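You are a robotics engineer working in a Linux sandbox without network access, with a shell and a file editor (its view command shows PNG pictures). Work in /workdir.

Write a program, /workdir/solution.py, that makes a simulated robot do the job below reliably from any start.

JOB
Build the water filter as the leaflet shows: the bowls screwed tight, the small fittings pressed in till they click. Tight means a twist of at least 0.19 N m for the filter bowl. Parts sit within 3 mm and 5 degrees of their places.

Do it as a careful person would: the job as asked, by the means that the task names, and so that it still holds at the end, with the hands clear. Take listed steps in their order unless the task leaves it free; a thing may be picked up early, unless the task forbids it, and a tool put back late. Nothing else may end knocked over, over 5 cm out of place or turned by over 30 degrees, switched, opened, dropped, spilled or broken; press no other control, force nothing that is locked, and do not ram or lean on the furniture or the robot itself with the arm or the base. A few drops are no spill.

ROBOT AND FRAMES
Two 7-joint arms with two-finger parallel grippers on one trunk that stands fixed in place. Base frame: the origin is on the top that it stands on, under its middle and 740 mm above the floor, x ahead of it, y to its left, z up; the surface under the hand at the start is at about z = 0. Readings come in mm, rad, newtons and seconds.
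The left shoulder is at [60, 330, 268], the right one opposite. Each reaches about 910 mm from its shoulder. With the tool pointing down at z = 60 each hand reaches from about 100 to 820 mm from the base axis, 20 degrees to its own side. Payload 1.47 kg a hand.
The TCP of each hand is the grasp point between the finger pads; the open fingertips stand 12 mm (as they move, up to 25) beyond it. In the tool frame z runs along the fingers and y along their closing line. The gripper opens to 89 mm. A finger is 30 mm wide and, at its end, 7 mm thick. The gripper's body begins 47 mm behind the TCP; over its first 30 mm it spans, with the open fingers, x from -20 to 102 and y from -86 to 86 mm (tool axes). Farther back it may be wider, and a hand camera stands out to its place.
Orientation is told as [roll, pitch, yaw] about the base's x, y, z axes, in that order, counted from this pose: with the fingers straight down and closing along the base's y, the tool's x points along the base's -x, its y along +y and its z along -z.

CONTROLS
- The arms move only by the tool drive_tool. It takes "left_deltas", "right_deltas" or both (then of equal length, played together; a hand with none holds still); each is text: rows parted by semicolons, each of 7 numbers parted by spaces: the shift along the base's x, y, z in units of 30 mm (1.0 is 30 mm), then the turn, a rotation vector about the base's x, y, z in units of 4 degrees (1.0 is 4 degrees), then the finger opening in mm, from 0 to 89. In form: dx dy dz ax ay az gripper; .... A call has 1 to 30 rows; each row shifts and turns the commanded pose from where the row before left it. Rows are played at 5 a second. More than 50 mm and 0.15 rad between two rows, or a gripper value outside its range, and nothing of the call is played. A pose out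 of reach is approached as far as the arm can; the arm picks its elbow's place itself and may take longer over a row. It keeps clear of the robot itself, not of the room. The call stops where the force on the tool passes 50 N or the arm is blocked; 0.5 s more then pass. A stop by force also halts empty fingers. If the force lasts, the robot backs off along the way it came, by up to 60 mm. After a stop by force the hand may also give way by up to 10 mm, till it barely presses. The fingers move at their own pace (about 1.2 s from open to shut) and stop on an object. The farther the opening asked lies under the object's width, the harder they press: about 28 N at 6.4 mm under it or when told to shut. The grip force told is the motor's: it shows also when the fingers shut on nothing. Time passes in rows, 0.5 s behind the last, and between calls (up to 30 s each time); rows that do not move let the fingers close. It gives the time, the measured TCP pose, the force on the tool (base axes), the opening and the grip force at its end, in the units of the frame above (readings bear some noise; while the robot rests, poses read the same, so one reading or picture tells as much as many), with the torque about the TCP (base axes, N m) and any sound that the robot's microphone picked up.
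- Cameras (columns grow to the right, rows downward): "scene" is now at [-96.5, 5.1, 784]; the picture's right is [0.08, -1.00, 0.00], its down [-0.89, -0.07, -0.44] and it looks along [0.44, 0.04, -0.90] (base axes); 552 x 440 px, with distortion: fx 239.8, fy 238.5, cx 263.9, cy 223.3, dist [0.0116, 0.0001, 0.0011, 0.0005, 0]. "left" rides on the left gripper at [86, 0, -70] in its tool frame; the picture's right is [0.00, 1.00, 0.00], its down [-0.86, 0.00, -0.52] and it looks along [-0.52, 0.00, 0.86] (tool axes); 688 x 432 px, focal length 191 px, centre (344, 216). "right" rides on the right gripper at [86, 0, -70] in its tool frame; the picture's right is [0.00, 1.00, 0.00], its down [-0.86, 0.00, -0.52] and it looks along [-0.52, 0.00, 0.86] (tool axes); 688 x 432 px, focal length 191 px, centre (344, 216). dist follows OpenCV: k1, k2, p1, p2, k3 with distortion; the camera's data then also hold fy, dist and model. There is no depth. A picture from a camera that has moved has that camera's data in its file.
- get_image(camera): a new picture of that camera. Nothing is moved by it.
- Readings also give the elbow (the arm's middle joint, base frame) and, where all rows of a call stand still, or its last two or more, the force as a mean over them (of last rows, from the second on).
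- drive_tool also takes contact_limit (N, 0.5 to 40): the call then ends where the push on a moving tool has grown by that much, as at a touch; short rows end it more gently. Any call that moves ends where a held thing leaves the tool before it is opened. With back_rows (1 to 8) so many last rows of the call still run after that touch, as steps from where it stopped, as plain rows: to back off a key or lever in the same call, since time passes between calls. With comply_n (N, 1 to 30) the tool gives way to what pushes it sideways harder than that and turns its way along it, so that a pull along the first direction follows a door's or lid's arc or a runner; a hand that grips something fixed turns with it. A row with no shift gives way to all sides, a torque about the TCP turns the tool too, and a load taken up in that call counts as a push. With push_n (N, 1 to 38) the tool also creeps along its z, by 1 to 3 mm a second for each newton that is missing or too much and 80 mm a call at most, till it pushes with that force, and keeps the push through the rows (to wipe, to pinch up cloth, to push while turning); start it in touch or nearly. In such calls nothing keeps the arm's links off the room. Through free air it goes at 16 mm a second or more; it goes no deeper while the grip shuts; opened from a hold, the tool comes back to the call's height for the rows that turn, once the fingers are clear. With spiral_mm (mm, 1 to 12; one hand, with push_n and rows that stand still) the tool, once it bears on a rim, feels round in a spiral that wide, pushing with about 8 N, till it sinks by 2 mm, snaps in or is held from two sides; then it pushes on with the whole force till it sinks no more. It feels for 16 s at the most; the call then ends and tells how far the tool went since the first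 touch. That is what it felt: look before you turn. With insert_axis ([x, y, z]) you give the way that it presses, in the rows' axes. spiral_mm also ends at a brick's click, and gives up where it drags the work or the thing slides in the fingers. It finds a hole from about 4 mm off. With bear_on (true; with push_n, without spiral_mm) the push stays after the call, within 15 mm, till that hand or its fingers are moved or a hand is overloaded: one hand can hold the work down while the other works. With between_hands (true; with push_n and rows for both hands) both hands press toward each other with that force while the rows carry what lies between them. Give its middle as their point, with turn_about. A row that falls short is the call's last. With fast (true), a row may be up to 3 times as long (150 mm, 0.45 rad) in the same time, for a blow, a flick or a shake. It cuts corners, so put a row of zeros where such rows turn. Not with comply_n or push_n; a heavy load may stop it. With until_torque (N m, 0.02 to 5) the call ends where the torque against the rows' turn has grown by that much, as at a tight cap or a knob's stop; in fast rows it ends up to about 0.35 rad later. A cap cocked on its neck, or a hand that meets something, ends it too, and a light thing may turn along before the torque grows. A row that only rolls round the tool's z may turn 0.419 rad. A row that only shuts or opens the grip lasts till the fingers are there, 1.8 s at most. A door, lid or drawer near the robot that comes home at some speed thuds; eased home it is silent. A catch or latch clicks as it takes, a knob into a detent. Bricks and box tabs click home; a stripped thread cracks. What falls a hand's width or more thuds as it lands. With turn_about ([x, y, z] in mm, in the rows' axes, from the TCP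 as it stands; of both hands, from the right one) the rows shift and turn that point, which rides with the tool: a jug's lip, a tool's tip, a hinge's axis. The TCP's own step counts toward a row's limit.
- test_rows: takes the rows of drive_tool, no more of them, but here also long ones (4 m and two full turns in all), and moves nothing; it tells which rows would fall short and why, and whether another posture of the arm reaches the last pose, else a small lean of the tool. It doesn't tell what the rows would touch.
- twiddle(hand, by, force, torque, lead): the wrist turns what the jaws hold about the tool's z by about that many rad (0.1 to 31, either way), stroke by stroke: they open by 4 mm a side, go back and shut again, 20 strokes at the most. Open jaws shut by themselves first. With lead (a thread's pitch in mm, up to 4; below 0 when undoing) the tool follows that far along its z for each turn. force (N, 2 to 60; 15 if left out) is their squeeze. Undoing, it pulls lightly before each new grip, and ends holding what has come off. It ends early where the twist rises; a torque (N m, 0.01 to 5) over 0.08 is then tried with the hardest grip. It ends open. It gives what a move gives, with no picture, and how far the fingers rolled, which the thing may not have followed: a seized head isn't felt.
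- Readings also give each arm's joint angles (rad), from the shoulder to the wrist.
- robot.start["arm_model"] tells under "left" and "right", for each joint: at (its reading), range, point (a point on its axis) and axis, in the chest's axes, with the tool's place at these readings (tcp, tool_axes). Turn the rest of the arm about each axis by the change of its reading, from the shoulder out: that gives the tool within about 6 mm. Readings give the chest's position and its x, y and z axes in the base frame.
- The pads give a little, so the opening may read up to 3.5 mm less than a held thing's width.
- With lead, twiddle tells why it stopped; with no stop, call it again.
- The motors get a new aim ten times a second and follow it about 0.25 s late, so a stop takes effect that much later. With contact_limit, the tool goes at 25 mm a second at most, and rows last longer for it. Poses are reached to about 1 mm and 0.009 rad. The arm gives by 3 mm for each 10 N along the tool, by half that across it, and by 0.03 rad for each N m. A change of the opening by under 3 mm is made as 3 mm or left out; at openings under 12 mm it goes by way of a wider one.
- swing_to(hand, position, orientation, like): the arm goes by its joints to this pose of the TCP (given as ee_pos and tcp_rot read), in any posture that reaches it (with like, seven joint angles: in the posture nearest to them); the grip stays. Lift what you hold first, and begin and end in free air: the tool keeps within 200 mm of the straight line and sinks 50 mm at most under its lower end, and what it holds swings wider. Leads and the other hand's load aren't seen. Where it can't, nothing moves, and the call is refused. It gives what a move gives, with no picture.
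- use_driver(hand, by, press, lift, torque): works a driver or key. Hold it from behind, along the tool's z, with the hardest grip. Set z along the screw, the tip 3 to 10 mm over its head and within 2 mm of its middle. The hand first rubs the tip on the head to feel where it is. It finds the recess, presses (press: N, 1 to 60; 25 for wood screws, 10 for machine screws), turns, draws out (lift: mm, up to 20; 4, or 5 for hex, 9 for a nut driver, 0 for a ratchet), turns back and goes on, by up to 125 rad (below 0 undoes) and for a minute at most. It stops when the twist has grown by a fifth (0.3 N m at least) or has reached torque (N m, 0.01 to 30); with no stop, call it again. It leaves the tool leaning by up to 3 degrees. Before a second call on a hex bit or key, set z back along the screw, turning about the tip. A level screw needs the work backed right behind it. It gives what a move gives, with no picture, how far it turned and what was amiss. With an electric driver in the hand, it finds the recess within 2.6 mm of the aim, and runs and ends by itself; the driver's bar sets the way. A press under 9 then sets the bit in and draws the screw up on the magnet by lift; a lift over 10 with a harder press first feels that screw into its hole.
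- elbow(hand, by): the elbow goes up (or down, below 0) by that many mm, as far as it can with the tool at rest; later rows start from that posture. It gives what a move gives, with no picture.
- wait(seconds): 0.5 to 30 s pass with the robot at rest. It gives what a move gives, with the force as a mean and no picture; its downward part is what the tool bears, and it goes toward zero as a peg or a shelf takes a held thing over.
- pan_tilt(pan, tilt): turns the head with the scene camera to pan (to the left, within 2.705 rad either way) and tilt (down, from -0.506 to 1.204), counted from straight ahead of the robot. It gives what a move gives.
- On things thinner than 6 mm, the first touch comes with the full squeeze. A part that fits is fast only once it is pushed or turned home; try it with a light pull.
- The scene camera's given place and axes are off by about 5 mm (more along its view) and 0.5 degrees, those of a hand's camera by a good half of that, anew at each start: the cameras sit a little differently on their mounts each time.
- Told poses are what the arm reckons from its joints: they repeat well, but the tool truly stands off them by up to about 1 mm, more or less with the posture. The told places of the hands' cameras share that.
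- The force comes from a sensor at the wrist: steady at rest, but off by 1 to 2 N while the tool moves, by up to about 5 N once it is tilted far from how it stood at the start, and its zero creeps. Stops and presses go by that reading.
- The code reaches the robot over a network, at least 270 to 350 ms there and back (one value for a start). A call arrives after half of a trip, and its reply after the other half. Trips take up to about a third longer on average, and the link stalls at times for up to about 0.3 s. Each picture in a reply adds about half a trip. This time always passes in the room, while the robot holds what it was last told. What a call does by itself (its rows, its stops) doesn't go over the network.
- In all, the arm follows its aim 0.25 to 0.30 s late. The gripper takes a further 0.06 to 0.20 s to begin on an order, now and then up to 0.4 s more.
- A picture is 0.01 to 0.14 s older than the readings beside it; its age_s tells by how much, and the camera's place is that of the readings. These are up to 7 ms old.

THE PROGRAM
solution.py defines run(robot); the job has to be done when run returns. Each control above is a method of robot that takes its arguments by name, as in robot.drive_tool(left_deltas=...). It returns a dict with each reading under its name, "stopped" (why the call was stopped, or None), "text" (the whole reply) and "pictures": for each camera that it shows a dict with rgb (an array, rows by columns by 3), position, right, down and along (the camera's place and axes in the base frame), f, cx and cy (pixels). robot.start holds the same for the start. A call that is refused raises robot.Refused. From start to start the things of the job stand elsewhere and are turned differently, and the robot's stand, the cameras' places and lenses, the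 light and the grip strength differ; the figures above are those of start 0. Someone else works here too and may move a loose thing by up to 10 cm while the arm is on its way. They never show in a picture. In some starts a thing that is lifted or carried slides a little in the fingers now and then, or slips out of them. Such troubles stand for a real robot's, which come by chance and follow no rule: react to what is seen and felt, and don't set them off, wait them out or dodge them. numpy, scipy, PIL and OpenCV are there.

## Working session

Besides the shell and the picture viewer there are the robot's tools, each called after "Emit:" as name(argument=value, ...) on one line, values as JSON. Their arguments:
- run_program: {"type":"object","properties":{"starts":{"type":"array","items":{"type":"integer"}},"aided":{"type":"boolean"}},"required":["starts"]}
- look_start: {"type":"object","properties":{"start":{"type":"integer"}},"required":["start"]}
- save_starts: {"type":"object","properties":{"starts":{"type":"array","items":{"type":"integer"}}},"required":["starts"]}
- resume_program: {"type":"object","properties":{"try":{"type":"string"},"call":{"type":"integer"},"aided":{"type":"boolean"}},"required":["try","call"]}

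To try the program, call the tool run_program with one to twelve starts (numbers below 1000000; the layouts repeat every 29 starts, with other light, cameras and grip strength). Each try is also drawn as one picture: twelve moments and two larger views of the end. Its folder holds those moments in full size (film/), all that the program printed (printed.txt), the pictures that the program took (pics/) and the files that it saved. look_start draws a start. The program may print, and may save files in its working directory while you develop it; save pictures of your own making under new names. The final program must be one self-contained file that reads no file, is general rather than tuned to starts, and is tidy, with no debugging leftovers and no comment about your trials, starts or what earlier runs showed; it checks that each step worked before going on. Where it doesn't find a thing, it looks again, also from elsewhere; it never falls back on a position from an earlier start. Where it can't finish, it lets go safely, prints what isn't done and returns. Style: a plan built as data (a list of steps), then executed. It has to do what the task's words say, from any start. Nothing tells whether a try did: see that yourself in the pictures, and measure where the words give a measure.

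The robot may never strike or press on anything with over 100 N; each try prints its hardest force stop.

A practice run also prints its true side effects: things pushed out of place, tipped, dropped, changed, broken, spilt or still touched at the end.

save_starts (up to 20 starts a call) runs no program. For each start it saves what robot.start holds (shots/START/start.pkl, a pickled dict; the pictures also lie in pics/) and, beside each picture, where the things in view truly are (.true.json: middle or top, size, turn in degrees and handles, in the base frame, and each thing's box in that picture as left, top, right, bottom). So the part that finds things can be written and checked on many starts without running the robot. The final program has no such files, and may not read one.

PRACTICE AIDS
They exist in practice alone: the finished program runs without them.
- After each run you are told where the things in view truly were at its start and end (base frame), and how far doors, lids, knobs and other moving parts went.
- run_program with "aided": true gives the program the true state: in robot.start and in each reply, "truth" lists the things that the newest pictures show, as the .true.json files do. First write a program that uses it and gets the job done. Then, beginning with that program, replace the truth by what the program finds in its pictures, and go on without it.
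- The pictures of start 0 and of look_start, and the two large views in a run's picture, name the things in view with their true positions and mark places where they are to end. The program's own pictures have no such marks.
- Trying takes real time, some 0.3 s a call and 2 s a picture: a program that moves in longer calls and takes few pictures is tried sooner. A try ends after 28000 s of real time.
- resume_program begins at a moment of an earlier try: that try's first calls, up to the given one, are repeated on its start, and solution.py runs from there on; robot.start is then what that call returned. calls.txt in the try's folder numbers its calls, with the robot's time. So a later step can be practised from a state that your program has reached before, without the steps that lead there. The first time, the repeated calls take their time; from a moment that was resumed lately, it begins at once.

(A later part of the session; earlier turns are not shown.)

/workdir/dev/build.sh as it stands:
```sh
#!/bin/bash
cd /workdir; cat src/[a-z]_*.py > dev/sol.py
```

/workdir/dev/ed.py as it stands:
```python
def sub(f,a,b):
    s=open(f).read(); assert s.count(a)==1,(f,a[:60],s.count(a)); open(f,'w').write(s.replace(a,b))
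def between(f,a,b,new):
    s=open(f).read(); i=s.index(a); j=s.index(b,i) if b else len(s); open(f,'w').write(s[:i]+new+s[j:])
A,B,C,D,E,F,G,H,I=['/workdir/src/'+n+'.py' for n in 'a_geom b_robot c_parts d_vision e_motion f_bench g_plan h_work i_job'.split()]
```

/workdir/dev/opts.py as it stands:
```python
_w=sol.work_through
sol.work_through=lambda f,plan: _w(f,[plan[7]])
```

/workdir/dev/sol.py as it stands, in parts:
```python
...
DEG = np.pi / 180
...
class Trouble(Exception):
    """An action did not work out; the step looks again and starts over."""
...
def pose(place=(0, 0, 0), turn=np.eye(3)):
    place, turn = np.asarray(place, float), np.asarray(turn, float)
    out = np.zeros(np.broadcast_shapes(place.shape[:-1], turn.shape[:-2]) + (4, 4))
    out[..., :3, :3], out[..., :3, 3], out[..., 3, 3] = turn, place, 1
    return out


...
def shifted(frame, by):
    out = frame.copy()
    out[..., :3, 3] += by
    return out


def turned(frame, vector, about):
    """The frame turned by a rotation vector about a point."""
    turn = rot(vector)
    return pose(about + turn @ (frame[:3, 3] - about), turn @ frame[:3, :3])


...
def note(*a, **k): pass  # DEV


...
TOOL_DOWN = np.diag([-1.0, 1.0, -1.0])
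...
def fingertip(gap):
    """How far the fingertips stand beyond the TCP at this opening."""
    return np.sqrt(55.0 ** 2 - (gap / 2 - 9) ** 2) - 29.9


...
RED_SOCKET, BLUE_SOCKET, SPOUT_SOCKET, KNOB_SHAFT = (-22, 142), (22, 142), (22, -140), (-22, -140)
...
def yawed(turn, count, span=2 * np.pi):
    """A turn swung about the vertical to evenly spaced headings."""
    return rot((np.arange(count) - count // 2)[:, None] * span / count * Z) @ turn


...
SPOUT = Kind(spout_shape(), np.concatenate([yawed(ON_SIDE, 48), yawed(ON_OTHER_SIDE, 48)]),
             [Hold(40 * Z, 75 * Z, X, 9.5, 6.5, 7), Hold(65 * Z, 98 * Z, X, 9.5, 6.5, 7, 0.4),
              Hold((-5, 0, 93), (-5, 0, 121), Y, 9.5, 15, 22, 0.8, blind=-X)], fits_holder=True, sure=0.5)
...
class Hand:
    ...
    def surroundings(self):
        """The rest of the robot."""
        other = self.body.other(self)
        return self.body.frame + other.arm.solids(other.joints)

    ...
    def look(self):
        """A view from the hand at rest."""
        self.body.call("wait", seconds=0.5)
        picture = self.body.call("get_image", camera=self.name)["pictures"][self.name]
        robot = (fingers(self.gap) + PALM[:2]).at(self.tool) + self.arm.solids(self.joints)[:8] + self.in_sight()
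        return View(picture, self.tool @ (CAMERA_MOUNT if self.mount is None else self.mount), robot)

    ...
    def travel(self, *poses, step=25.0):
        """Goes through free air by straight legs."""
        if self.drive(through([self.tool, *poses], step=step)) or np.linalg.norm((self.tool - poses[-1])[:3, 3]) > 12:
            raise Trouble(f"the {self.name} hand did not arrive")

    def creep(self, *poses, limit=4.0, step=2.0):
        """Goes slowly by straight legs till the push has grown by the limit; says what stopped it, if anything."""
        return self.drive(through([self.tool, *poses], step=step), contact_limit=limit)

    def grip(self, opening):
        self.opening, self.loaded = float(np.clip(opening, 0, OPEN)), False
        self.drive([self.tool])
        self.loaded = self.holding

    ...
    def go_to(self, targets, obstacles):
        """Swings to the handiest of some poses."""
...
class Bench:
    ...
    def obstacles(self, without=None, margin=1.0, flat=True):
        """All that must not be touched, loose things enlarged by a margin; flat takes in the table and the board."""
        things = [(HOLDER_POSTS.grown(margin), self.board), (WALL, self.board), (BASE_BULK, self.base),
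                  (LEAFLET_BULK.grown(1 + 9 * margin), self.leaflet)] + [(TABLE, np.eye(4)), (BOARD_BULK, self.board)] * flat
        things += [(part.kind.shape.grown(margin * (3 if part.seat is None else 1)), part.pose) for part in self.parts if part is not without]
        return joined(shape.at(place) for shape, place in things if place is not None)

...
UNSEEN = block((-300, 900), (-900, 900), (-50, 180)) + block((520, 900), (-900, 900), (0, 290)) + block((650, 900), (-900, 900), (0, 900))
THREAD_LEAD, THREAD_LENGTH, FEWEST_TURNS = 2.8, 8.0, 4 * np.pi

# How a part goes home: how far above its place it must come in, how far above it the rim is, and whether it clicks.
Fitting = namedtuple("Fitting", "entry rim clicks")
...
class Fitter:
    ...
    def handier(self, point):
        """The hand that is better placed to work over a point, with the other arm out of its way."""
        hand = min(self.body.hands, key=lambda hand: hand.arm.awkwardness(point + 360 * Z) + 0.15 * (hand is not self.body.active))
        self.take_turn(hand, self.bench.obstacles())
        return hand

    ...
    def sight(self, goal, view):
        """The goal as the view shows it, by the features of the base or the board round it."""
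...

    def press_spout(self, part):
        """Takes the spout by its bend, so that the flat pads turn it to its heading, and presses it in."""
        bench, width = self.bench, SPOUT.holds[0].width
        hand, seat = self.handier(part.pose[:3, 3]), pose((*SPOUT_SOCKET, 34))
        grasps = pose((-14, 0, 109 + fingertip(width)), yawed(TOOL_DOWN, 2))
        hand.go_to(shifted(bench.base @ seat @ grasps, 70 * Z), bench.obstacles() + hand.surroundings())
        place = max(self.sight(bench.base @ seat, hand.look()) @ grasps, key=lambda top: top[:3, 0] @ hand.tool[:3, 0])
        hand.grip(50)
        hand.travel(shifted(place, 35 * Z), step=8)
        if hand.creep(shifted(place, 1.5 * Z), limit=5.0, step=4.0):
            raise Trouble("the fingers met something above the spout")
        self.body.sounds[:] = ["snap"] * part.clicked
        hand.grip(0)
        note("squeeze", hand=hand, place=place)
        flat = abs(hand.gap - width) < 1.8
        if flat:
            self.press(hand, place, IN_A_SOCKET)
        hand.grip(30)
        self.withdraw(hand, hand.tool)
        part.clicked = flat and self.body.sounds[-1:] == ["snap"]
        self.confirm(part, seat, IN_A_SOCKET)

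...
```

```bash
cd /workdir; for d in runs/020_*; do echo == $d; grep -v "round\|SURVEY" $d/brief.txt | cut -c1-130 ; done
```

```text
== runs/020_start16
[46] INSPECT spout 3 [-1.1 -4.2 -2.4][ 5.  -2.4  6.5] err[-0.2 -0.4 -1.9] tilt6/4 yaw6
[46] MOVE spout right 33>30@90 cam up w 9.5 [403.   2.   9.] -> [268. -55.  42.] final t100 cpu22
[50]   recheck  0.88/110 [ 1.7  0.9 -0.1][-0.9  1.7 -3.9] err[ 1.5  0.4 -1.9] tilt4/4 yaw2
[54]   recheck  0.92/130 [-0.1 -0.1  0. ][ 0.6  0.4 -1.6] err[ 0.9  0.3 -1.1] tilt4/4 yaw-0
[58]   grip gap 10.0 off [-1.3 -0.5 -0.3] F [-0.4 -0.5  0.2]
[62]   in_hand 0.81/175 0.81/175 [ 1.4 -0.5 -0.1][-0.   1.2 -0. ] err[ 0.6 -2.4 -0.9] tilt1/0 yaw-1
[62]   sight 0.71/227 [-0.2 -2.3 -0.1][-0.  -0.  -0.1]
[65]   in_hand 0.79/174 0.79/174 [ 0.4 -0.4 -0.2][ 0.   0.6 -0.1] err[ 0.3 -1.4 -0.9] tilt0/0 yaw-1
[65]   sight 0.70/266 [-0.4 -1.5 -0.1][ 0.  -0.  -0.1]
[67]   down [0.8 0.2 0.5] F [-0.6 -0.3  1.2] gap 10.0 []
[72]   sight 0.80/371 [-0.4 -2.5 -0. ][-0. -0.  0.]
[72]   confirm  0.66/118 [-0.8 -0.   1.9][ 0.  -0.2 -0.8] err[ 2.  -2.3  0.9] tilt0/2 yaw-1
[77]   sight 0.82/779 [ 1.4  2.1 -0.2][-0.  -0.  -0.2]
[81]   squeeze [0.2 0.1 2. ] F [-0.1 -0.4  0.1] M [ 6. -3. -1.] gap 10.0 []
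[82]   press [4.3 0.2 0.2] F [-0.2 -1.5  0.5] gap 10.0 ['snap']
[87]   sight 0.80/806 [ 1.5  2.1 -0. ][-0.  -0.  -0.1]
[87]   confirm  0.80/191 [ 0.   0.7 -0.9][ 0.1  0.2 -0.8] err[ 2.3  0.6 -0.9] tilt0/0 yaw-1
[92] END t187 cpu24 real263 rss183
== runs/020_start37
[47] INSPECT spout 3 [-0.7  0.5 -0.2][ 0.4 -0.4 -0.5] err[-0.5  0.3 -1.7] tilt5/4 yaw0
[47] MOVE spout right 31>30@90 cam low w 9.5 [403. -48.   9.] -> [ 268. -105.   42.] final t102 cpu23
[51]   recheck  0.78/234 [-1.1 -0.9  0. ][-1.  -0.2  0.3] err[-1.6 -0.6 -1.7] tilt4/4 yaw0
[55]   recheck  0.74/232 [-0.8  0.1 -0.3][-0.5 -0.8  1.9] err[-2.4 -0.4 -1.4] tilt4/4 yaw3
[59]   grip gap 9.9 off [ 0.7 -0.3  0.2] F [-0.3  0.   0. ]
[63]   in_hand 0.65/96 0.65/96 [-0.8 -0.1 -0.3][ 0.1  0.9 -0. ] err[-0.4  2.3 -0.5] tilt1/4 yaw5
[63]   sight 0.76/545 [-0.   1.2  0.1][-0.  -0.  -0.1]
[66]   in_hand 0.50/98 0.50/98 [0.7 0.3 0. ][-0.   0.3  0. ] err[ 0.4  3.6 -1.4] tilt1/3 yaw5
[66]   sight 0.67/716 [ 0.1  1.4 -0.1][ 0.  -0.  -0.1]
[68]   down [0.3 0.6 0.1] F [-0.7 -0.5  1.6] gap 9.9 []
[73]   sight 0.80/392 [ 0.1  1.6 -0. ][-0. -0. -0.]
[73]   confirm  0.75/226 [-2.6  1.6 -1.3][-0.3 -0.7 -2.9] err[ 0.2  0.9 -2.3] tilt1/2 yaw0
[84]   sight 0.86/768 [-0.5 -2.1 -0.4][-0.  -0.   0.1]
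[88]   squeeze [-0.4 -0.7  1.3] F [ 0.   0.2 -0.2] M [-2. -1.  0.] gap 9.9 []
[89]   press [ 3.2  0.4 -0.8] F [-0.4  1.7  0.9] gap 9.9 ['snap']
[94]   sight 0.87/795 [-0.7 -2.5 -0. ][-0.  -0.   0.1]
[94]   confirm  0.84/184 [ 0.6  1.3 -1.3][-0.2  0.3 -1.4] err[-0.3  0.1 -1.2] tilt0/0 yaw-0
[99] END t207 cpu24 real296 rss183
== runs/020_start50
[44] INSPECT spout 3 [-0.4 -0.1  0. ][-0.1 -0.1  0.3] err[ 0.3 -0.2 -1.5] tilt4/4 yaw1
[44] MOVE spout left 30>30@90 cam low w 9.5 [353. -99.   9.] -> [ 218. -155.   42.] final t95 cpu22
[56]   recheck  0.83/232 [-1.  -0.2 -0.1][-0.2 -0.4 -2. ] err[-0.6 -0.4 -1.6] tilt4/4 yaw-1
[60]   recheck  0.81/224 [ 0.3 -0.1 -0.1][-0.1 -0.1  0.2] err[-0.9 -0.5 -1.5] tilt4/4 yaw-1
[63]   grip gap 9.9 off [ 0.5  0.2 -0.8] F [-0.4  0.   1.5]
[68]   in_hand 0.75/101 0.75/101 [ 0.2 -0.2  0.4][-0.1  0.4  0.1] err[-0.4  0.7 -1.2] tilt1/1 yaw-1
[68]   sight 0.80/480 [0.3 0.3 0.1][ 0.   0.  -0.2]
[71]   in_hand 0.80/102 0.80/102 [-0.  -0.1  0.3][-0.1  0.7  0. ] err[ 0.5  0.9 -0.9] tilt0/0 yaw-1
[71]   sight 0.68/696 [0.3 0.4 0.3][ 0.   0.  -0.2]
[73]   down [ 0.2 -0.2  0.4] F [-0.7  0.5  0.8] gap 9.9 []
[78]   sight 0.86/401 [ 0.2  0.1 -0. ][-0.  0. -0.]
[78]   confirm  0.82/232 [-2.2 -0.5 -0.9][-0.3 -0.9  1. ] err[ 0.5  1.1 -1.9] tilt1/2 yaw-1
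[82]   sight 0.84/799 [-0.1 -0.7 -0.1][-0.   0.   0.2]
[86]   squeeze [0.2 0.3 2.2] F [-0.2  0.1  0.1] M [-1. -3.  0.] gap 9.9 []
[87]   press [4.3 0.2 0.5] F [-0.2  0.5  0.6] gap 9.9 ['snap']
[92]   sight 0.84/823 [ 0.3 -1.  -0. ][-0.   0.   0.1]
[92]   confirm  0.76/185 [ 0.9  0.9 -1.7][-0.1  0.1 -1.4] err[ 0.8  0.4 -1.7] tilt0/0 yaw-1
[98] END t210 cpu24 real288 rss183
== runs/020_start51
[49] INSPECT spout 3 [-0.  -0.2  0.2][-0.4  0.  -0.2] err[-0.3 -0.5 -1.3] tilt4/4 yaw-1
[49] MOVE spout left 30>30@90 cam low w 9.5 [ 353. -100.    9.] -> [ 217. -155.   42.] final t107 cpu23
[61]   recheck  0.84/230 [-0.4  0.1 -0.2][-0.1 -0.1 -0.7] err[-0.7 -0.5 -1.5] tilt4/4 yaw-1
[65]   recheck  0.84/217 [ 0.2 -0.  -0.2][ 0.1 -0.1  0.2] err[-0.9 -0.5 -1.4] tilt4/4 yaw-1
[69]   grip gap 9.9 off [0.7 0.2 0.7] F [ 0.1  0.6 -0.4]
[74]   in_hand 0.71/94 0.71/94 [-0.1 -0.1 -0.3][-0.1  0.4  0. ] err[ 0.1  1.6 -0.8] tilt0/0 yaw-0
[74]   sight 0.75/547 [0.9 1.3 0.1][ 0.   0.  -0.3]
[77]   in_hand 0.79/93 0.79/93 [-0.6 -0.1  0.1][ 0.   0.5 -0. ] err[ 0.2  0.8 -0.3] tilt0/0 yaw-0
[77]   sight 0.70/698 [1.1 1.5 0.2][ 0.   0.  -0.2]
[79]   down [-0.  -0.6  0.4] F [0.5 0.5 0.6] gap 9.9 []
[84]   sight 0.85/392 [ 0.8  1.4 -0. ][ 0. -0. -0.]
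[84]   confirm  0.77/232 [-2.   0.1 -0.3][-0.2 -0.5  0.4] err[ 0.9  2.3 -1.3] tilt1/2 yaw-1
[89]   sight 0.86/792 [ 0.5 -1.2 -0.1][-0.   0.  -0.1]
[93]   squeeze [-0.7 -0.7  1.6] F [ 0.5  0.  -0.1] M [ 1.  6. -1.] gap 9.9 []
[94]   press [ 3.5 -0.  -0.3] F [0.1 0.8 0.3] gap 9.9 ['snap']
[99]   sight 0.88/823 [ 1.3 -1.6 -0. ][-0.   0.  -0.1]
[99]   confirm  0.74/185 [ 0.6  0.4 -1.2][-0.2  0.1 -1.4] err[ 1.8  0.1 -1.2] tilt0/0 yaw-1
[105] END t224 cpu25 real311 rss183
== runs/020_start6
[49] INSPECT spout 3 [ 0.1 -0.2 -0.4][ 0.9  0.1 -1.6] err[-0.3  0.2 -1.3] tilt4/4 yaw1
[49] MOVE spout right 31>30@90 cam low w 9.5 [403.   1.   9.] -> [267. -56.  42.] final t110 cpu23
[53]   recheck  0.72/229 [-1.3 -0.4 -0.2][-0.4 -0.5 -1.5] err[-1.6 -0.2 -1.5] tilt4/4 yaw-1
[57]   recheck  0.79/228 [ 2.   0.1 -0.2][0.4 0.4 0.5] err[-2.2 -0.2 -1.1] tilt4/4 yaw-2
[61]   grip gap 9.9 off [ 0.4 -0.2 -0.7] F [-0.3  0.6  0.2]
[65]   in_hand 0.75/99 0.75/99 [-0.5 -0.1 -0.7][-0.   0.2  0. ] err[ 0.3  3.7 -0.5] tilt0/1 yaw-6
[65]   sight 0.74/557 [1.6 1.6 0.1][ 0.  -0.  -0.1]
[68]   in_hand 0.70/99 0.70/99 [-0.6 -0.1 -0.3][-0.1 -0.   0. ] err[-0.4  3.5 -0.7] tilt0/1 yaw-5
[68]   sight 0.69/726 [1.4 1.4 0.2][ 0.   0.  -0.1]
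[70]   down [0.2 0.3 0.6] F [-0.7 -0.2  1. ] gap 9.9 []
[75]   sight 0.82/372 [ 1.6  1.4 -0. ][-0.  -0.   0.1]
[75]   confirm  0.76/215 [-2.2 -0.  -0.5][-0.2 -0.9  3.2] err[ 0.7  1.8 -1.5] tilt1/2 yaw-1
[79]   sight 0.79/801 [ 0.5 -1.2 -0.2][-0.  -0.   0.1]
[83]   squeeze [-0.   0.   1.5] F [-0.5 -0.1 -0.1] M [ 2. -7.  0.] gap 9.9 []
[84]   press [0.9 0.3 0.1] F [ 0.4 -0.2  0.2] gap 9.9 []
[85]   press [ 1.9  0.5 -7.2] F [ -5.4 -12.1  31.8] gap 9.9 ['snap']
[90]   sight 0.83/807 [-0.1 -1.9 -0. ][-0.  -0.  -0.1]
[90]   confirm  0.73/187 [ 0.5  0.6 -0.7][-0.2  0.1 -0.1] err[ 2.3 -0.4 -0.7] tilt0/0 yaw-1
[95] END t202 cpu24 real291 rss183
```

```bash
cd /workdir; for s in 6 50; do grep -A5 -B2 "squeeze" runs/020_start$s/log.txt | grep -v "^####" | cut -c1-420; done; cat runs/020_start6/printed.txt | tail -5
```

```text
82 t175 drive_tool right {'contact_limit': 5.0} rows9 g50.0 p[254.6 -55.2 177.5] r[   0.    -0.1 -179.5] F[-0.4 -0.1 -0.2] M[0.01, -0.06, 0.0] gap49.6/0.0 
83 t176 drive_tool right  rows1 g0.00 p[254.6 -55.3 177.3] r[   0.    -0.1 -179.5] F[-0.5 -0.1 -0.1] M[0.02, -0.07, 0.0] gap9.9/27.4 
84 t180 drive_tool right {'contact_limit': 25.0} rows13 g0.00 p[255.5 -55.  175.9] r[   0.1    0.1 -179.5] F[ 0.4 -0.2  0.2] M[0.0, -0.12, -0.01] gap9.9/27.6 stopped in row 11 (right hand): the force on the tool changed by as much as was asked; the commanded pose now lies on the row's line, as far along as the tool got
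85 t184 drive_tool right {'contact_limit': 36.0} rows15 g0.00 p[256.5 -54.8 168.6] r[  -0.2    0.5 -179.7] F[ -5.4 -12.1  31.8] M[-0.28, -0.08, -0.06] gap9.9/27.7 heard: snap
86 t186 drive_tool right  rows1 g30.0 p[257.1 -55.6 168.5] r[  -0.2    0.4 -179.6] F[-0.4  0.3  0. ] M[-0.03, -0.06, -0.01] gap30.1/0.1 
85 t184 drive_tool left {'contact_limit': 5.0} rows9 g50.0 p[ 204.1 -155.   177.9] r[ -0.3   0.  180. ] F[-0.4  0.1  0.1] M[-0.01, -0.04, 0.0] gap49.9/0.0 
86 t186 drive_tool left  rows1 g0.00 p[ 204.1 -155.   178. ] r[ -0.3   0.1 180. ] F[-0.2  0.1  0.1] M[-0.01, -0.03, 0.0] gap9.9/27.8 
87 t190 drive_tool left {'contact_limit': 25.0} rows13 g0.00 p[ 208.2 -155.1  176.3] r[  0.2   0.4 179.9] F[-0.2  0.5  0.6] M[0.03, -0.02, -0.05] gap9.9/27.7 heard: snap || stopped in row 12 (left hand): the force on the tool changed by as much as was asked; the commanded pose now lies on the row's line, as far along as the tool got
88 t191 drive_tool left  rows1 g30.0 p[ 208.2 -155.1  176.3] r[  0.2   0.4 179.9] F[ 0.  -0.1  0.2] M[0.01, 0.01, 0.0] gap30.1/0.0 
89 t193 drive_tool left {'contact_limit': 10.0} rows5 g30.0 p[ 208.1 -155.   196.6] r[  0.3   0.4 179.9] F[-0.4  0.2 -0.1] M[-0.03, -0.05, -0.01] gap30.1/0.1 
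90 t195 drive_tool left  rows3 g30.0 p[ 207.8 -155.3  235.5] r[  0.2   0.4 179.9] F[-0.3  0.1 -0.2] M[-0.02, -0.04, 0.0] gap30.1/0.0 
Not done: black cartridge, white cartridge, orange cartridge, middle bowl, left bowl, right bowl, flush stopper, inlet elbow, flow knob.
[95] END t202 cpu24 real291 rss183
```

```bash
cd /workdir/dev; python3 - <<'E'
from ed import *
between(H,'    def press_spout(self, part):','        flat = abs','''    def press_spout(self, part):
        """Takes the spout by its bend, so that the flat pads turn it to its heading, stands it upright and presses it in."""
        bench, width = self.bench, SPOUT.holds[0].width
        hand, seat = self.handier(part.pose[:3, 3]), pose((*SPOUT_SOCKET, 34))
        grasps = pose((-12, 0, 109 + fingertip(width)), yawed(TOOL_DOWN, 2))
        hand.go_to(shifted(bench.base @ seat @ grasps, 70 * Z), bench.obstacles() + hand.surroundings())
        home = self.sight(bench.base @ seat, hand.look())
        place = max(home @ grasps, key=lambda tool: tool[:3, 0] @ hand.tool[:3, 0])
        leaning = turned(place, -SOCKET_PLAY * (not part.clicked) * home[:3, 1], home[:3, 3])
        hand.grip(50)
        hand.travel(shifted(leaning, 35 * Z), step=8)
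        if hand.creep(shifted(leaning, 1.5 * Z), limit=5.0, step=4.0):
            raise Trouble("the fingers met something above the spout")
        self.body.sounds[:] = ["snap"] * part.clicked
        hand.grip(0)
        hand.creep(shifted(place, 1.5 * Z), limit=5.0)
        note("squeeze", hand=hand, place=place)
''')
sub(H,'THREAD_LEAD, THREAD_LENGTH, FEWEST_TURNS = 2.8, 8.0, 4 * np.pi\n','THREAD_LEAD, THREAD_LENGTH, FEWEST_TURNS = 2.8, 8.0, 4 * np.pi\nSOCKET_PLAY = 1.8 * DEG\n')
E
bash build.sh; rm opts.py; cat planall.sh; cat plan.py; time bash planall.sh 2>&1 | cut -c1-200 | tail -50
```

```text
#!/bin/bash
cd /workdir/dev; export OMP_NUM_THREADS=1 OPENBLAS_NUM_THREADS=1
echo ${@:-$(seq 0 28)} | tr ' ' '\n' | xargs -P2 -n1 python3 plan.py > /tmp/plan.txt 2>&1; sort -n /tmp/plan.txt
from data import *
import json,sys,time
NAMES={'filter bowl':BOWL,'orange cartridge':CARTRIDGES[ORANGE],'black cartridge':CARTRIDGES[BLACK],'white cartridge':CARTRIDGES[WHITE],'flush stopper':STOPPER,'inlet elbow':ELBOW,'flow knob':KNOB,'filter spout':SPOUT}
SEEN=pickle.load(open('seen.pkl','rb'))
class Fake:
    def __init__(s,st): s.start=st
def world(s,seed=0):
    rng=np.random.default_rng(seed+s); st=pickle.load(open(f'../shots/{s%29}/start.pkl','rb')); th={}
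    for c in ['scene','left','right']:
        for t in json.load(open(f'../shots/{s%29}/pics/000_{c}.true.json'))['things']: th[(t['name'],tuple(t['centre']))]=t
    body=Body(Fake(st)); parts=[]; b=Bench(parts)
    for t in th.values():
        c=np.array(t['centre'],float); n=t['name']
        if 'base' in n: b.base=pose((c[0],c[1],8)); b.board=pose((c[0]+62,c[1],0))
        elif 'leaf' in n: R=rot(Z*(t['yaw']+90)*DEG); b.leaflet=pose(np.r_[c[:2],0]-96*R[:,0],R)
        elif n in NAMES:
            k=NAMES[n]
            if k is SPOUT: R=rot(Z*np.pi/2)@rot(-Y*t['tilt']*DEG)
            elif t['tilt']==0: R=rot(Z*(np.pi/2 if k is ELBOW else 0))
            elif t['tilt']==180: R=UPSIDE_DOWN
            elif k is ELBOW: R=rot(Z*rng.uniform(0,7))@[ON_SIDE,ON_OTHER_SIDE][rng.integers(2)]
            else: R=rot(Z*(t['yaw']*DEG+np.pi*rng.integers(2)))@ON_SIDE
            P=pose(c-R@(k.middle+(1.85*Z if k is KNOB else 0)),R); parts.append(Part(n,k,P))
    if seed==0 and s in SEEN:
        b.base,b.board,b.leaflet,pp=SEEN[s]; parts[:]=[Part(n,NAMES[n],P) for n,P in pp]
    return body,b
def desc(m):
    A,B=m.start@m.grasp,m.goal@m.grasp
    return '%s%.0f>%.0f@%.0f h%.0f'%(m.hand.name[0],np.arccos(-A[2,2].clip(-1,1))/DEG,np.arccos(-B[2,2].clip(-1,1))/DEG,np.arctan2(-B[1,2],-B[0,2])/DEG,m.across[0,2,3])
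STAGES=[[(CARTRIDGES[c],(*SEATS[c],44)) for c in (BLACK,WHITE,ORANGE)],*[[(BOWL,(*SEATS[c],40))] for c in (BLACK,WHITE,ORANGE)],[(STOPPER,(*RED_SOCKET,34))],[(ELBOW,(*BLUE_SOCKET,34))],[(KNOB,(*KNOB_SHAFT,38))],[(SPOUT,(*SPOUT_SOCKET,34))]]
import collections
WHY=collections.Counter(); _w=Planner._worked_out
def _wo(s,*a):
    m=_w(s,*a); WHY[s.why]+=1; return m
Planner._worked_out=_wo
class Sim(Fitter):
    def __init__(s,body,bench): s.body,s.bench,s.in_doubt,s.line,s.n=body,bench,False,'',0
    def carry_out(s,part,move,fitting):
        nm=part.name.split()[0 if 'cartr' in part.name else 1][:2]
        s.line+=' '+nm+':'+desc(move).split('@')[0]+('' if fitting not in (ON_A_TOP,IN_A_HOLDER) else '%s(%d,%d)'%('UP' if move.goal[2,2]>.9 else 'BED',*move.goal[:2,3]))
        part.pose=move.goal; s.body.active=move.hand; part.clicked=fitting.clicks; s.n+=1
    def push_aside(s,part,move):
        s.line+=' PUSH:'+desc(move).split('@')[0]+'%s'%(move.goal-move.start)[:2,3].round(); part.pose=move.goal; s.n+=1
    def recheck(s,*a): pass
    def confirm(s,*a): pass
    def inspect(s,*a): pass
    def screw_tight(s,*a): pass
Hand.look=lambda s:None
def solve(s,seed=0):
    body,b=world(s,seed); f=Sim(body,b); t00=time.process_time(); WHY.clear()
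    for stage in PLAN:
        n0=f.n
        while steps:=[st for st in still_open(b,stage) if any(p.kind is st.kind for p in b.loose())]:
            try:
                advance(f,steps)
                if f.n-n0>4+len(stage): raise Trouble('loop')
            except Trouble as e:
                st=steps[0]; p=min((p for p in b.loose() if p.kind is st.kind),key=lambda p:np.linalg.norm(p.pose[:3,3]-b.base[:3,3])); f.line+=' FAIL(%s %s)'%(st.name,p.pose[:2,3].round()); p.seat=pose(st.place); b.put_base(b.base); n0=f.n
    print(f'{s}: n{len(b.parts)}',f.line,'t%.0f'%(time.process_time()-t00),flush=True)
if __name__=='__main__':
    for s in map(int,sys.argv[1:]): solve(s)
NameError: name 'IN_A_HOLDER' is not defined. Did you mean: 'IN_A_HOLE'?
NameError: name 'IN_A_HOLDER' is not defined. Did you mean: 'IN_A_HOLE'?
NameError: name 'IN_A_HOLDER' is not defined. Did you mean: 'IN_A_HOLE'?
NameError: name 'IN_A_HOLDER' is not defined. Did you mean: 'IN_A_HOLE'?
NameError: name 'IN_A_HOLDER' is not defined. Did you mean: 'IN_A_HOLE'?
NameError: name 'IN_A_HOLDER' is not defined. Did you mean: 'IN_A_HOLE'?
NameError: name 'IN_A_HOLDER' is not defined. Did you mean: 'IN_A_HOLE'?
NameError: name 'IN_A_HOLDER' is not defined. Did you mean: 'IN_A_HOLE'?
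NameError: name 'IN_A_HOLDER' is not defined. Did you mean: 'IN_A_HOLE'?
NameError: name 'IN_A_HOLDER' is not defined. Did you mean: 'IN_A_HOLE'?
NameError: name 'IN_A_HOLDER' is not defined. Did you mean: 'IN_A_HOLE'?
NameError: name 'IN_A_HOLDER' is not defined. Did you mean: 'IN_A_HOLE'?
NameError: name 'IN_A_HOLDER' is not defined. Did you mean: 'IN_A_HOLE'?
NameError: name 'IN_A_HOLDER' is not defined. Did you mean: 'IN_A_HOLE'?
NameError: name 'IN_A_HOLDER' is not defined. Did you mean: 'IN_A_HOLE'?
NameError: name 'IN_A_HOLDER' is not defined. Did you mean: 'IN_A_HOLE'?
NameError: name 'IN_A_HOLDER' is not defined. Did you mean: 'IN_A_HOLE'?
NameError: name 'IN_A_HOLDER' is not defined. Did you mean: 'IN_A_HOLE'?
NameError: name 'IN_A_HOLDER' is not defined. Did you mean: 'IN_A_HOLE'?
NameError: name 'IN_A_HOLDER' is not defined. Did you mean: 'IN_A_HOLE'?
NameError: name 'IN_A_HOLDER' is not defined. Did you mean: 'IN_A_HOLE'?
Traceback (most recent call last):
Traceback (most recent call last):
Traceback (most recent call last):
Traceback (most recent call last):
Traceback (most recent call last):
Traceback (most recent call last):
Traceback (most recent call last):
Traceback (most recent call last):
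Traceback (most recent call last):
Traceback (most recent call last):
Traceback (most recent call last):
Traceback (most recent call last):
Traceback (most recent call last):
Traceback (most recent call last):
Traceback (most recent call last):
Traceback (most recent call last):
Traceback (most recent call last):
Traceback (most recent call last):
Traceback (most recent call last):
Traceback (most recent call last):
Traceback (most recent call last):
Traceback (most recent call last):
Traceback (most recent call last):
Traceback (most recent call last):
Traceback (most recent call last):
Traceback (most recent call last):
Traceback (most recent call last):
Traceback (most recent call last):
Traceback (most recent call last):
real	0m29.013s
user	0m48.954s
sys	0m4.041s
```

```bash
cd /workdir/dev; sed -i 's/IN_A_HOLDER/IN_A_HOLE/; s/^Hand.look=lambda s:None/Hand.look=lambda s:None\nPLAN[:]=[[s._replace(finish=None) for s in g] for g in PLAN]/' plan.py; time bash planall.sh 2>&1 | cut -c1-260 | tail -40
```

```text
0: n10  bl:l14>15 wh:l29>60 or:l30>60 bo:l33>60 bo:r0>0 bo:r38>52 st:l14>15BED(366,-110) st:l52>38 el:l16>15BED(316,-112) el:r60>30UP(368,411) el:l30>30 kn:l0>0 sp:l30>30UP(267,-4) t19
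1: n10  bl:r0>0 wh:l15>15 or:r45>0BED(486,-368) or:r38>52 bo:l29>60 bo:l15>15 bo:r62>38 st:r45>45 el:r62>30UP(368,310) el:r30>30 kn:l1>0 sp:l1>0UP(268,-105) t15
2: n10  bl:r0>0 wh:r30>30 or:l38>52 bo:l30>60 bo:l38>52 bo:r41>60 st:l15>15BED(320,-206) st:r52>38 el:r38>52UP(368,310) el:r30>30 kn:l0>0 sp:l4>0UP(268,-105) t14
3: n10  bl:l45>45 wh:l38>52 or:l0>0 bo:l29>60 bo:l30>60 bo:r41>60 st:l18>15BED(386,295) st:l52>38 el:r15>15BED(404,139) el:l60>30UP(368,411) el:l30>30 kn:l1>0 sp:l30>30UP(267,-4) t19
4: n10  bl:r15>15 wh:l29>60 or:l1>0 bo:l33>60 bo:r37>52 bo:l29>60 st:l58>38 el:l7>15BED(331,-202) el:r60>30UP(368,309) el:r30>30 kn:l2>0 sp:l30>30UP(267,-105) t15
5: n10  bl:r0>0 wh:r15>15 or:l30>60 bo:l30>60 bo:l15>15BED(359,502) bo:r45>45 bo:r30>60 st:r38>52 el:r38>52UP(368,310) el:l30>30 kn:l0>0 sp:l30>30UP(268,-105) t14
6: n10  bl:r15>15 wh:r45>45 or:r60>30 bo:l30>60 bo:l30>60 bo:r49>45 st:l2>0BED(366,-155) st:l52>38 el:l2>0BED(331,-157) el:r60>30UP(366,359) el:l30>30 kn:l2>0 sp:l1>0UP(266,-55) t17
7: n10  bl:l15>15 wh:l31>60 or:l37>52 bo:l15>15 bo:r0>0 bo:r43>60 st:l2>0BED(366,-155) st:l52>38 el:r35>52UP(367,360) el:l30>30 kn:l1>0 sp:l2>0UP(267,-54) t15
8: n10  bl:l15>15 wh:l30>60 or:l0>0 bo:l30>60 bo:l30>60 bo:l30>60 st:r45>45 PUSH:l40>40[-55. -23.] el:l38>52UP(368,310) el:l30>30 kn:l0>0 sp:l30>30UP(268,-105) t35
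9: n10  bl:r0>0 wh:l16>15 or:l15>15 bo:r33>60 bo:r15>15 bo:l37>52 st:r17>15BED(358,85) st:r52>38 el:r38>52UP(317,260) el:l30>30 kn:l2>0 sp:l2>0UP(217,-155) t13
10: n10  bl:l30>60 wh:r21>15BED(406,-531) wh:r38>52 or:l0>0 bo:r0>0BED(415,-542) bo:r0>0 bo:r38>52 bo:r38>52 st:r15>15BED(380,38) st:l52>38 el:l52>38UP(368,310) el:l30>30 kn:l0>0 sp:l4>0UP(268,-105) t19
11: n10  bl:r0>0 wh:r30>30 or:l0>0 bo:l30>60 bo:r0>0BED(430,-527) bo:r30>60 bo:r38>52 st:r52>38 el:r30>60UP(368,310) el:r30>30 kn:l0>0 sp:l30>30UP(268,-105) t14
12: n10  bl:r0>0 wh:l15>15 or:l15>15 bo:l0>0 bo:l30>60 bo:r60>30 st:l54>38 el:l52>38UP(318,260) el:l30>30 kn:l1>0 sp:l3>0UP(217,-155) t12
13: n10  bl:r30>30 wh:r30>60 or:l0>0 bo:l29>60 bo:l33>60 bo:l37>52 st:l50>38 el:l19>52UP(367,360) el:l30>30 kn:r1>0 sp:r1>0UP(267,-54) t13
14: n10  bl:r0>0 wh:l15>15 or:l15>30BED(473,-318) or:r38>52 bo:r30>60 bo:r0>0 bo:r38>52 st:l0>0BED(326,-200) st:r52>38 el:r38>52UP(368,310) el:r30>30 kn:l0>0 sp:l30>30UP(268,-105) t17
15: n10  bl:r15>15 wh:r30>30 or:l0>0 bo:l0>0 bo:r40>52 bo:r40>52 st:r45>45 el:r0>0BED(361,207) el:l60>30UP(368,310) el:l30>30 kn:l0>0 sp:l4>0UP(268,-105) t17
16: n10  bl:l15>15 wh:r38>52 or:r15>15BED(406,-531) or:r38>52 bo:r30>60 bo:r15>15 bo:l30>60 st:l54>38 el:l0>0BED(316,-172) el:r60>30UP(368,360) el:l30>30 kn:l0>0 sp:l4>0UP(268,-55) t21
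17: n10  bl:r15>15 wh:l15>15 or:l0>0 bo:l30>60 bo:l45>45 bo:l33>60 st:l52>38 el:l0>0BED(316,87) el:l52>38UP(318,310) el:l30>30 kn:l0>0 sp:l4>0UP(218,-105) t20
18: n10  bl:l15>15 wh:l16>15 or:l53>38 bo:r15>0BED(430,-542) bo:r30>60 bo:r29>60 bo:r38>52 st:l28>60BED(326,429) st:l45>45 el:l65>30UP(367,310) el:l30>30 kn:l1>0 sp:l30>30UP(268,-105) t18
19: n10  bl:l0>0 wh:l53>38 or:l0>0BED(278,-246) or:l38>52 bo:l52>38 bo:r30>60 bo:r42>52 st:l2>15BED(326,-200) st:r52>38 el:l3>0BED(331,-202) el:r60>30UP(368,310) el:l30>30 kn:l2>0 sp:l3>0UP(267,-104) t23
20: n10  bl:r0>0 wh:l15>15 or:l0>0 bo:l30>60 bo:l0>0BED(322,-190) bo:r38>52 bo:l30>60 st:l52>38 el:l0>0BED(348,-192) el:r60>30UP(368,310) el:r30>30 kn:l0>0 sp:l30>30UP(268,-105) t22
21: n10  bl:r0>0 wh:r30>60 or:r15>15 bo:r45>45 bo:r15>15 bo:r47>52 st:l29>60BED(335,386) st:r52>38 PUSH:r20>20[-23. -55.] el:r6>0BED(316,172) el:r45>45UP(317,260) el:r30>30 kn:l2>0 sp:l30>30UP(217,-155) t34
22: n10  bl:r0>0 wh:r30>60 or:l15>15 bo:r29>60 bo:r29>60 bo:r38>52 st:l51>38 el:l31>30 kn:l11>15 sp:l2>0UP(217,-154) t10
23: n10  bl:l30>30 wh:l15>15 or:l15>15 bo:l38>52 bo:l15>15 bo:l38>52 st:l45>45 el:r45>45BED(316,417) el:l60>30UP(368,310) el:l30>30 kn:l15>15 sp:l4>0UP(268,-105) t19
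24: n10  bl:r0>0 wh:r30>30 or:r21>15BED(436,-318) or:r38>52 bo:r30>60 bo:r38>52 bo:l0>0BED(340,-172) bo:r38>52 st:l52>38 el:l38>52UP(368,310) el:l30>30 kn:l30>30 sp:l30>30UP(268,-105) t18
25: n9  bl:r15>15 wh:r15>15 or:l30>60 bo:l45>45 bo:r0>0 bo:r38>52 el:l0>0BED(370,-179) el:l38>52 kn:l0>0 sp:l30>30UP(268,-55) t13
26: n10  wh:l15>15 bl:l33>60 or:l38>52 bo:r0>0BED(430,-352) bo:r30>60 bo:l30>60 bo:r38>52 st:r52>38 el:r15>15BED(396,32) el:r52>38UP(368,310) el:r30>30 kn:l0>0 sp:l30>30UP(268,-105) t31
27: n10  bl:r15>15 wh:r15>15 or:l30>60 bo:l38>52 bo:r0>0 bo:r38>52 st:l52>38 el:l0>0BED(347,-278) el:l60>30UP(368,410) el:l30>30 kn:l0>0 sp:l4>0UP(268,-5) t16
28: n10  bl:l0>0 wh:l15>15 or:l0>0 bo:l33>60 bo:r0>0 bo:l0>0 st:l30>60BED(326,429) st:l45>45 el:r0>0BED(389,34) el:r38>52UP(368,310) el:l30>30 kn:l0>0 sp:l4>0UP(268,-105) t18
real	4m37.833s
user	8m55.088s
sys	0m11.703s
```

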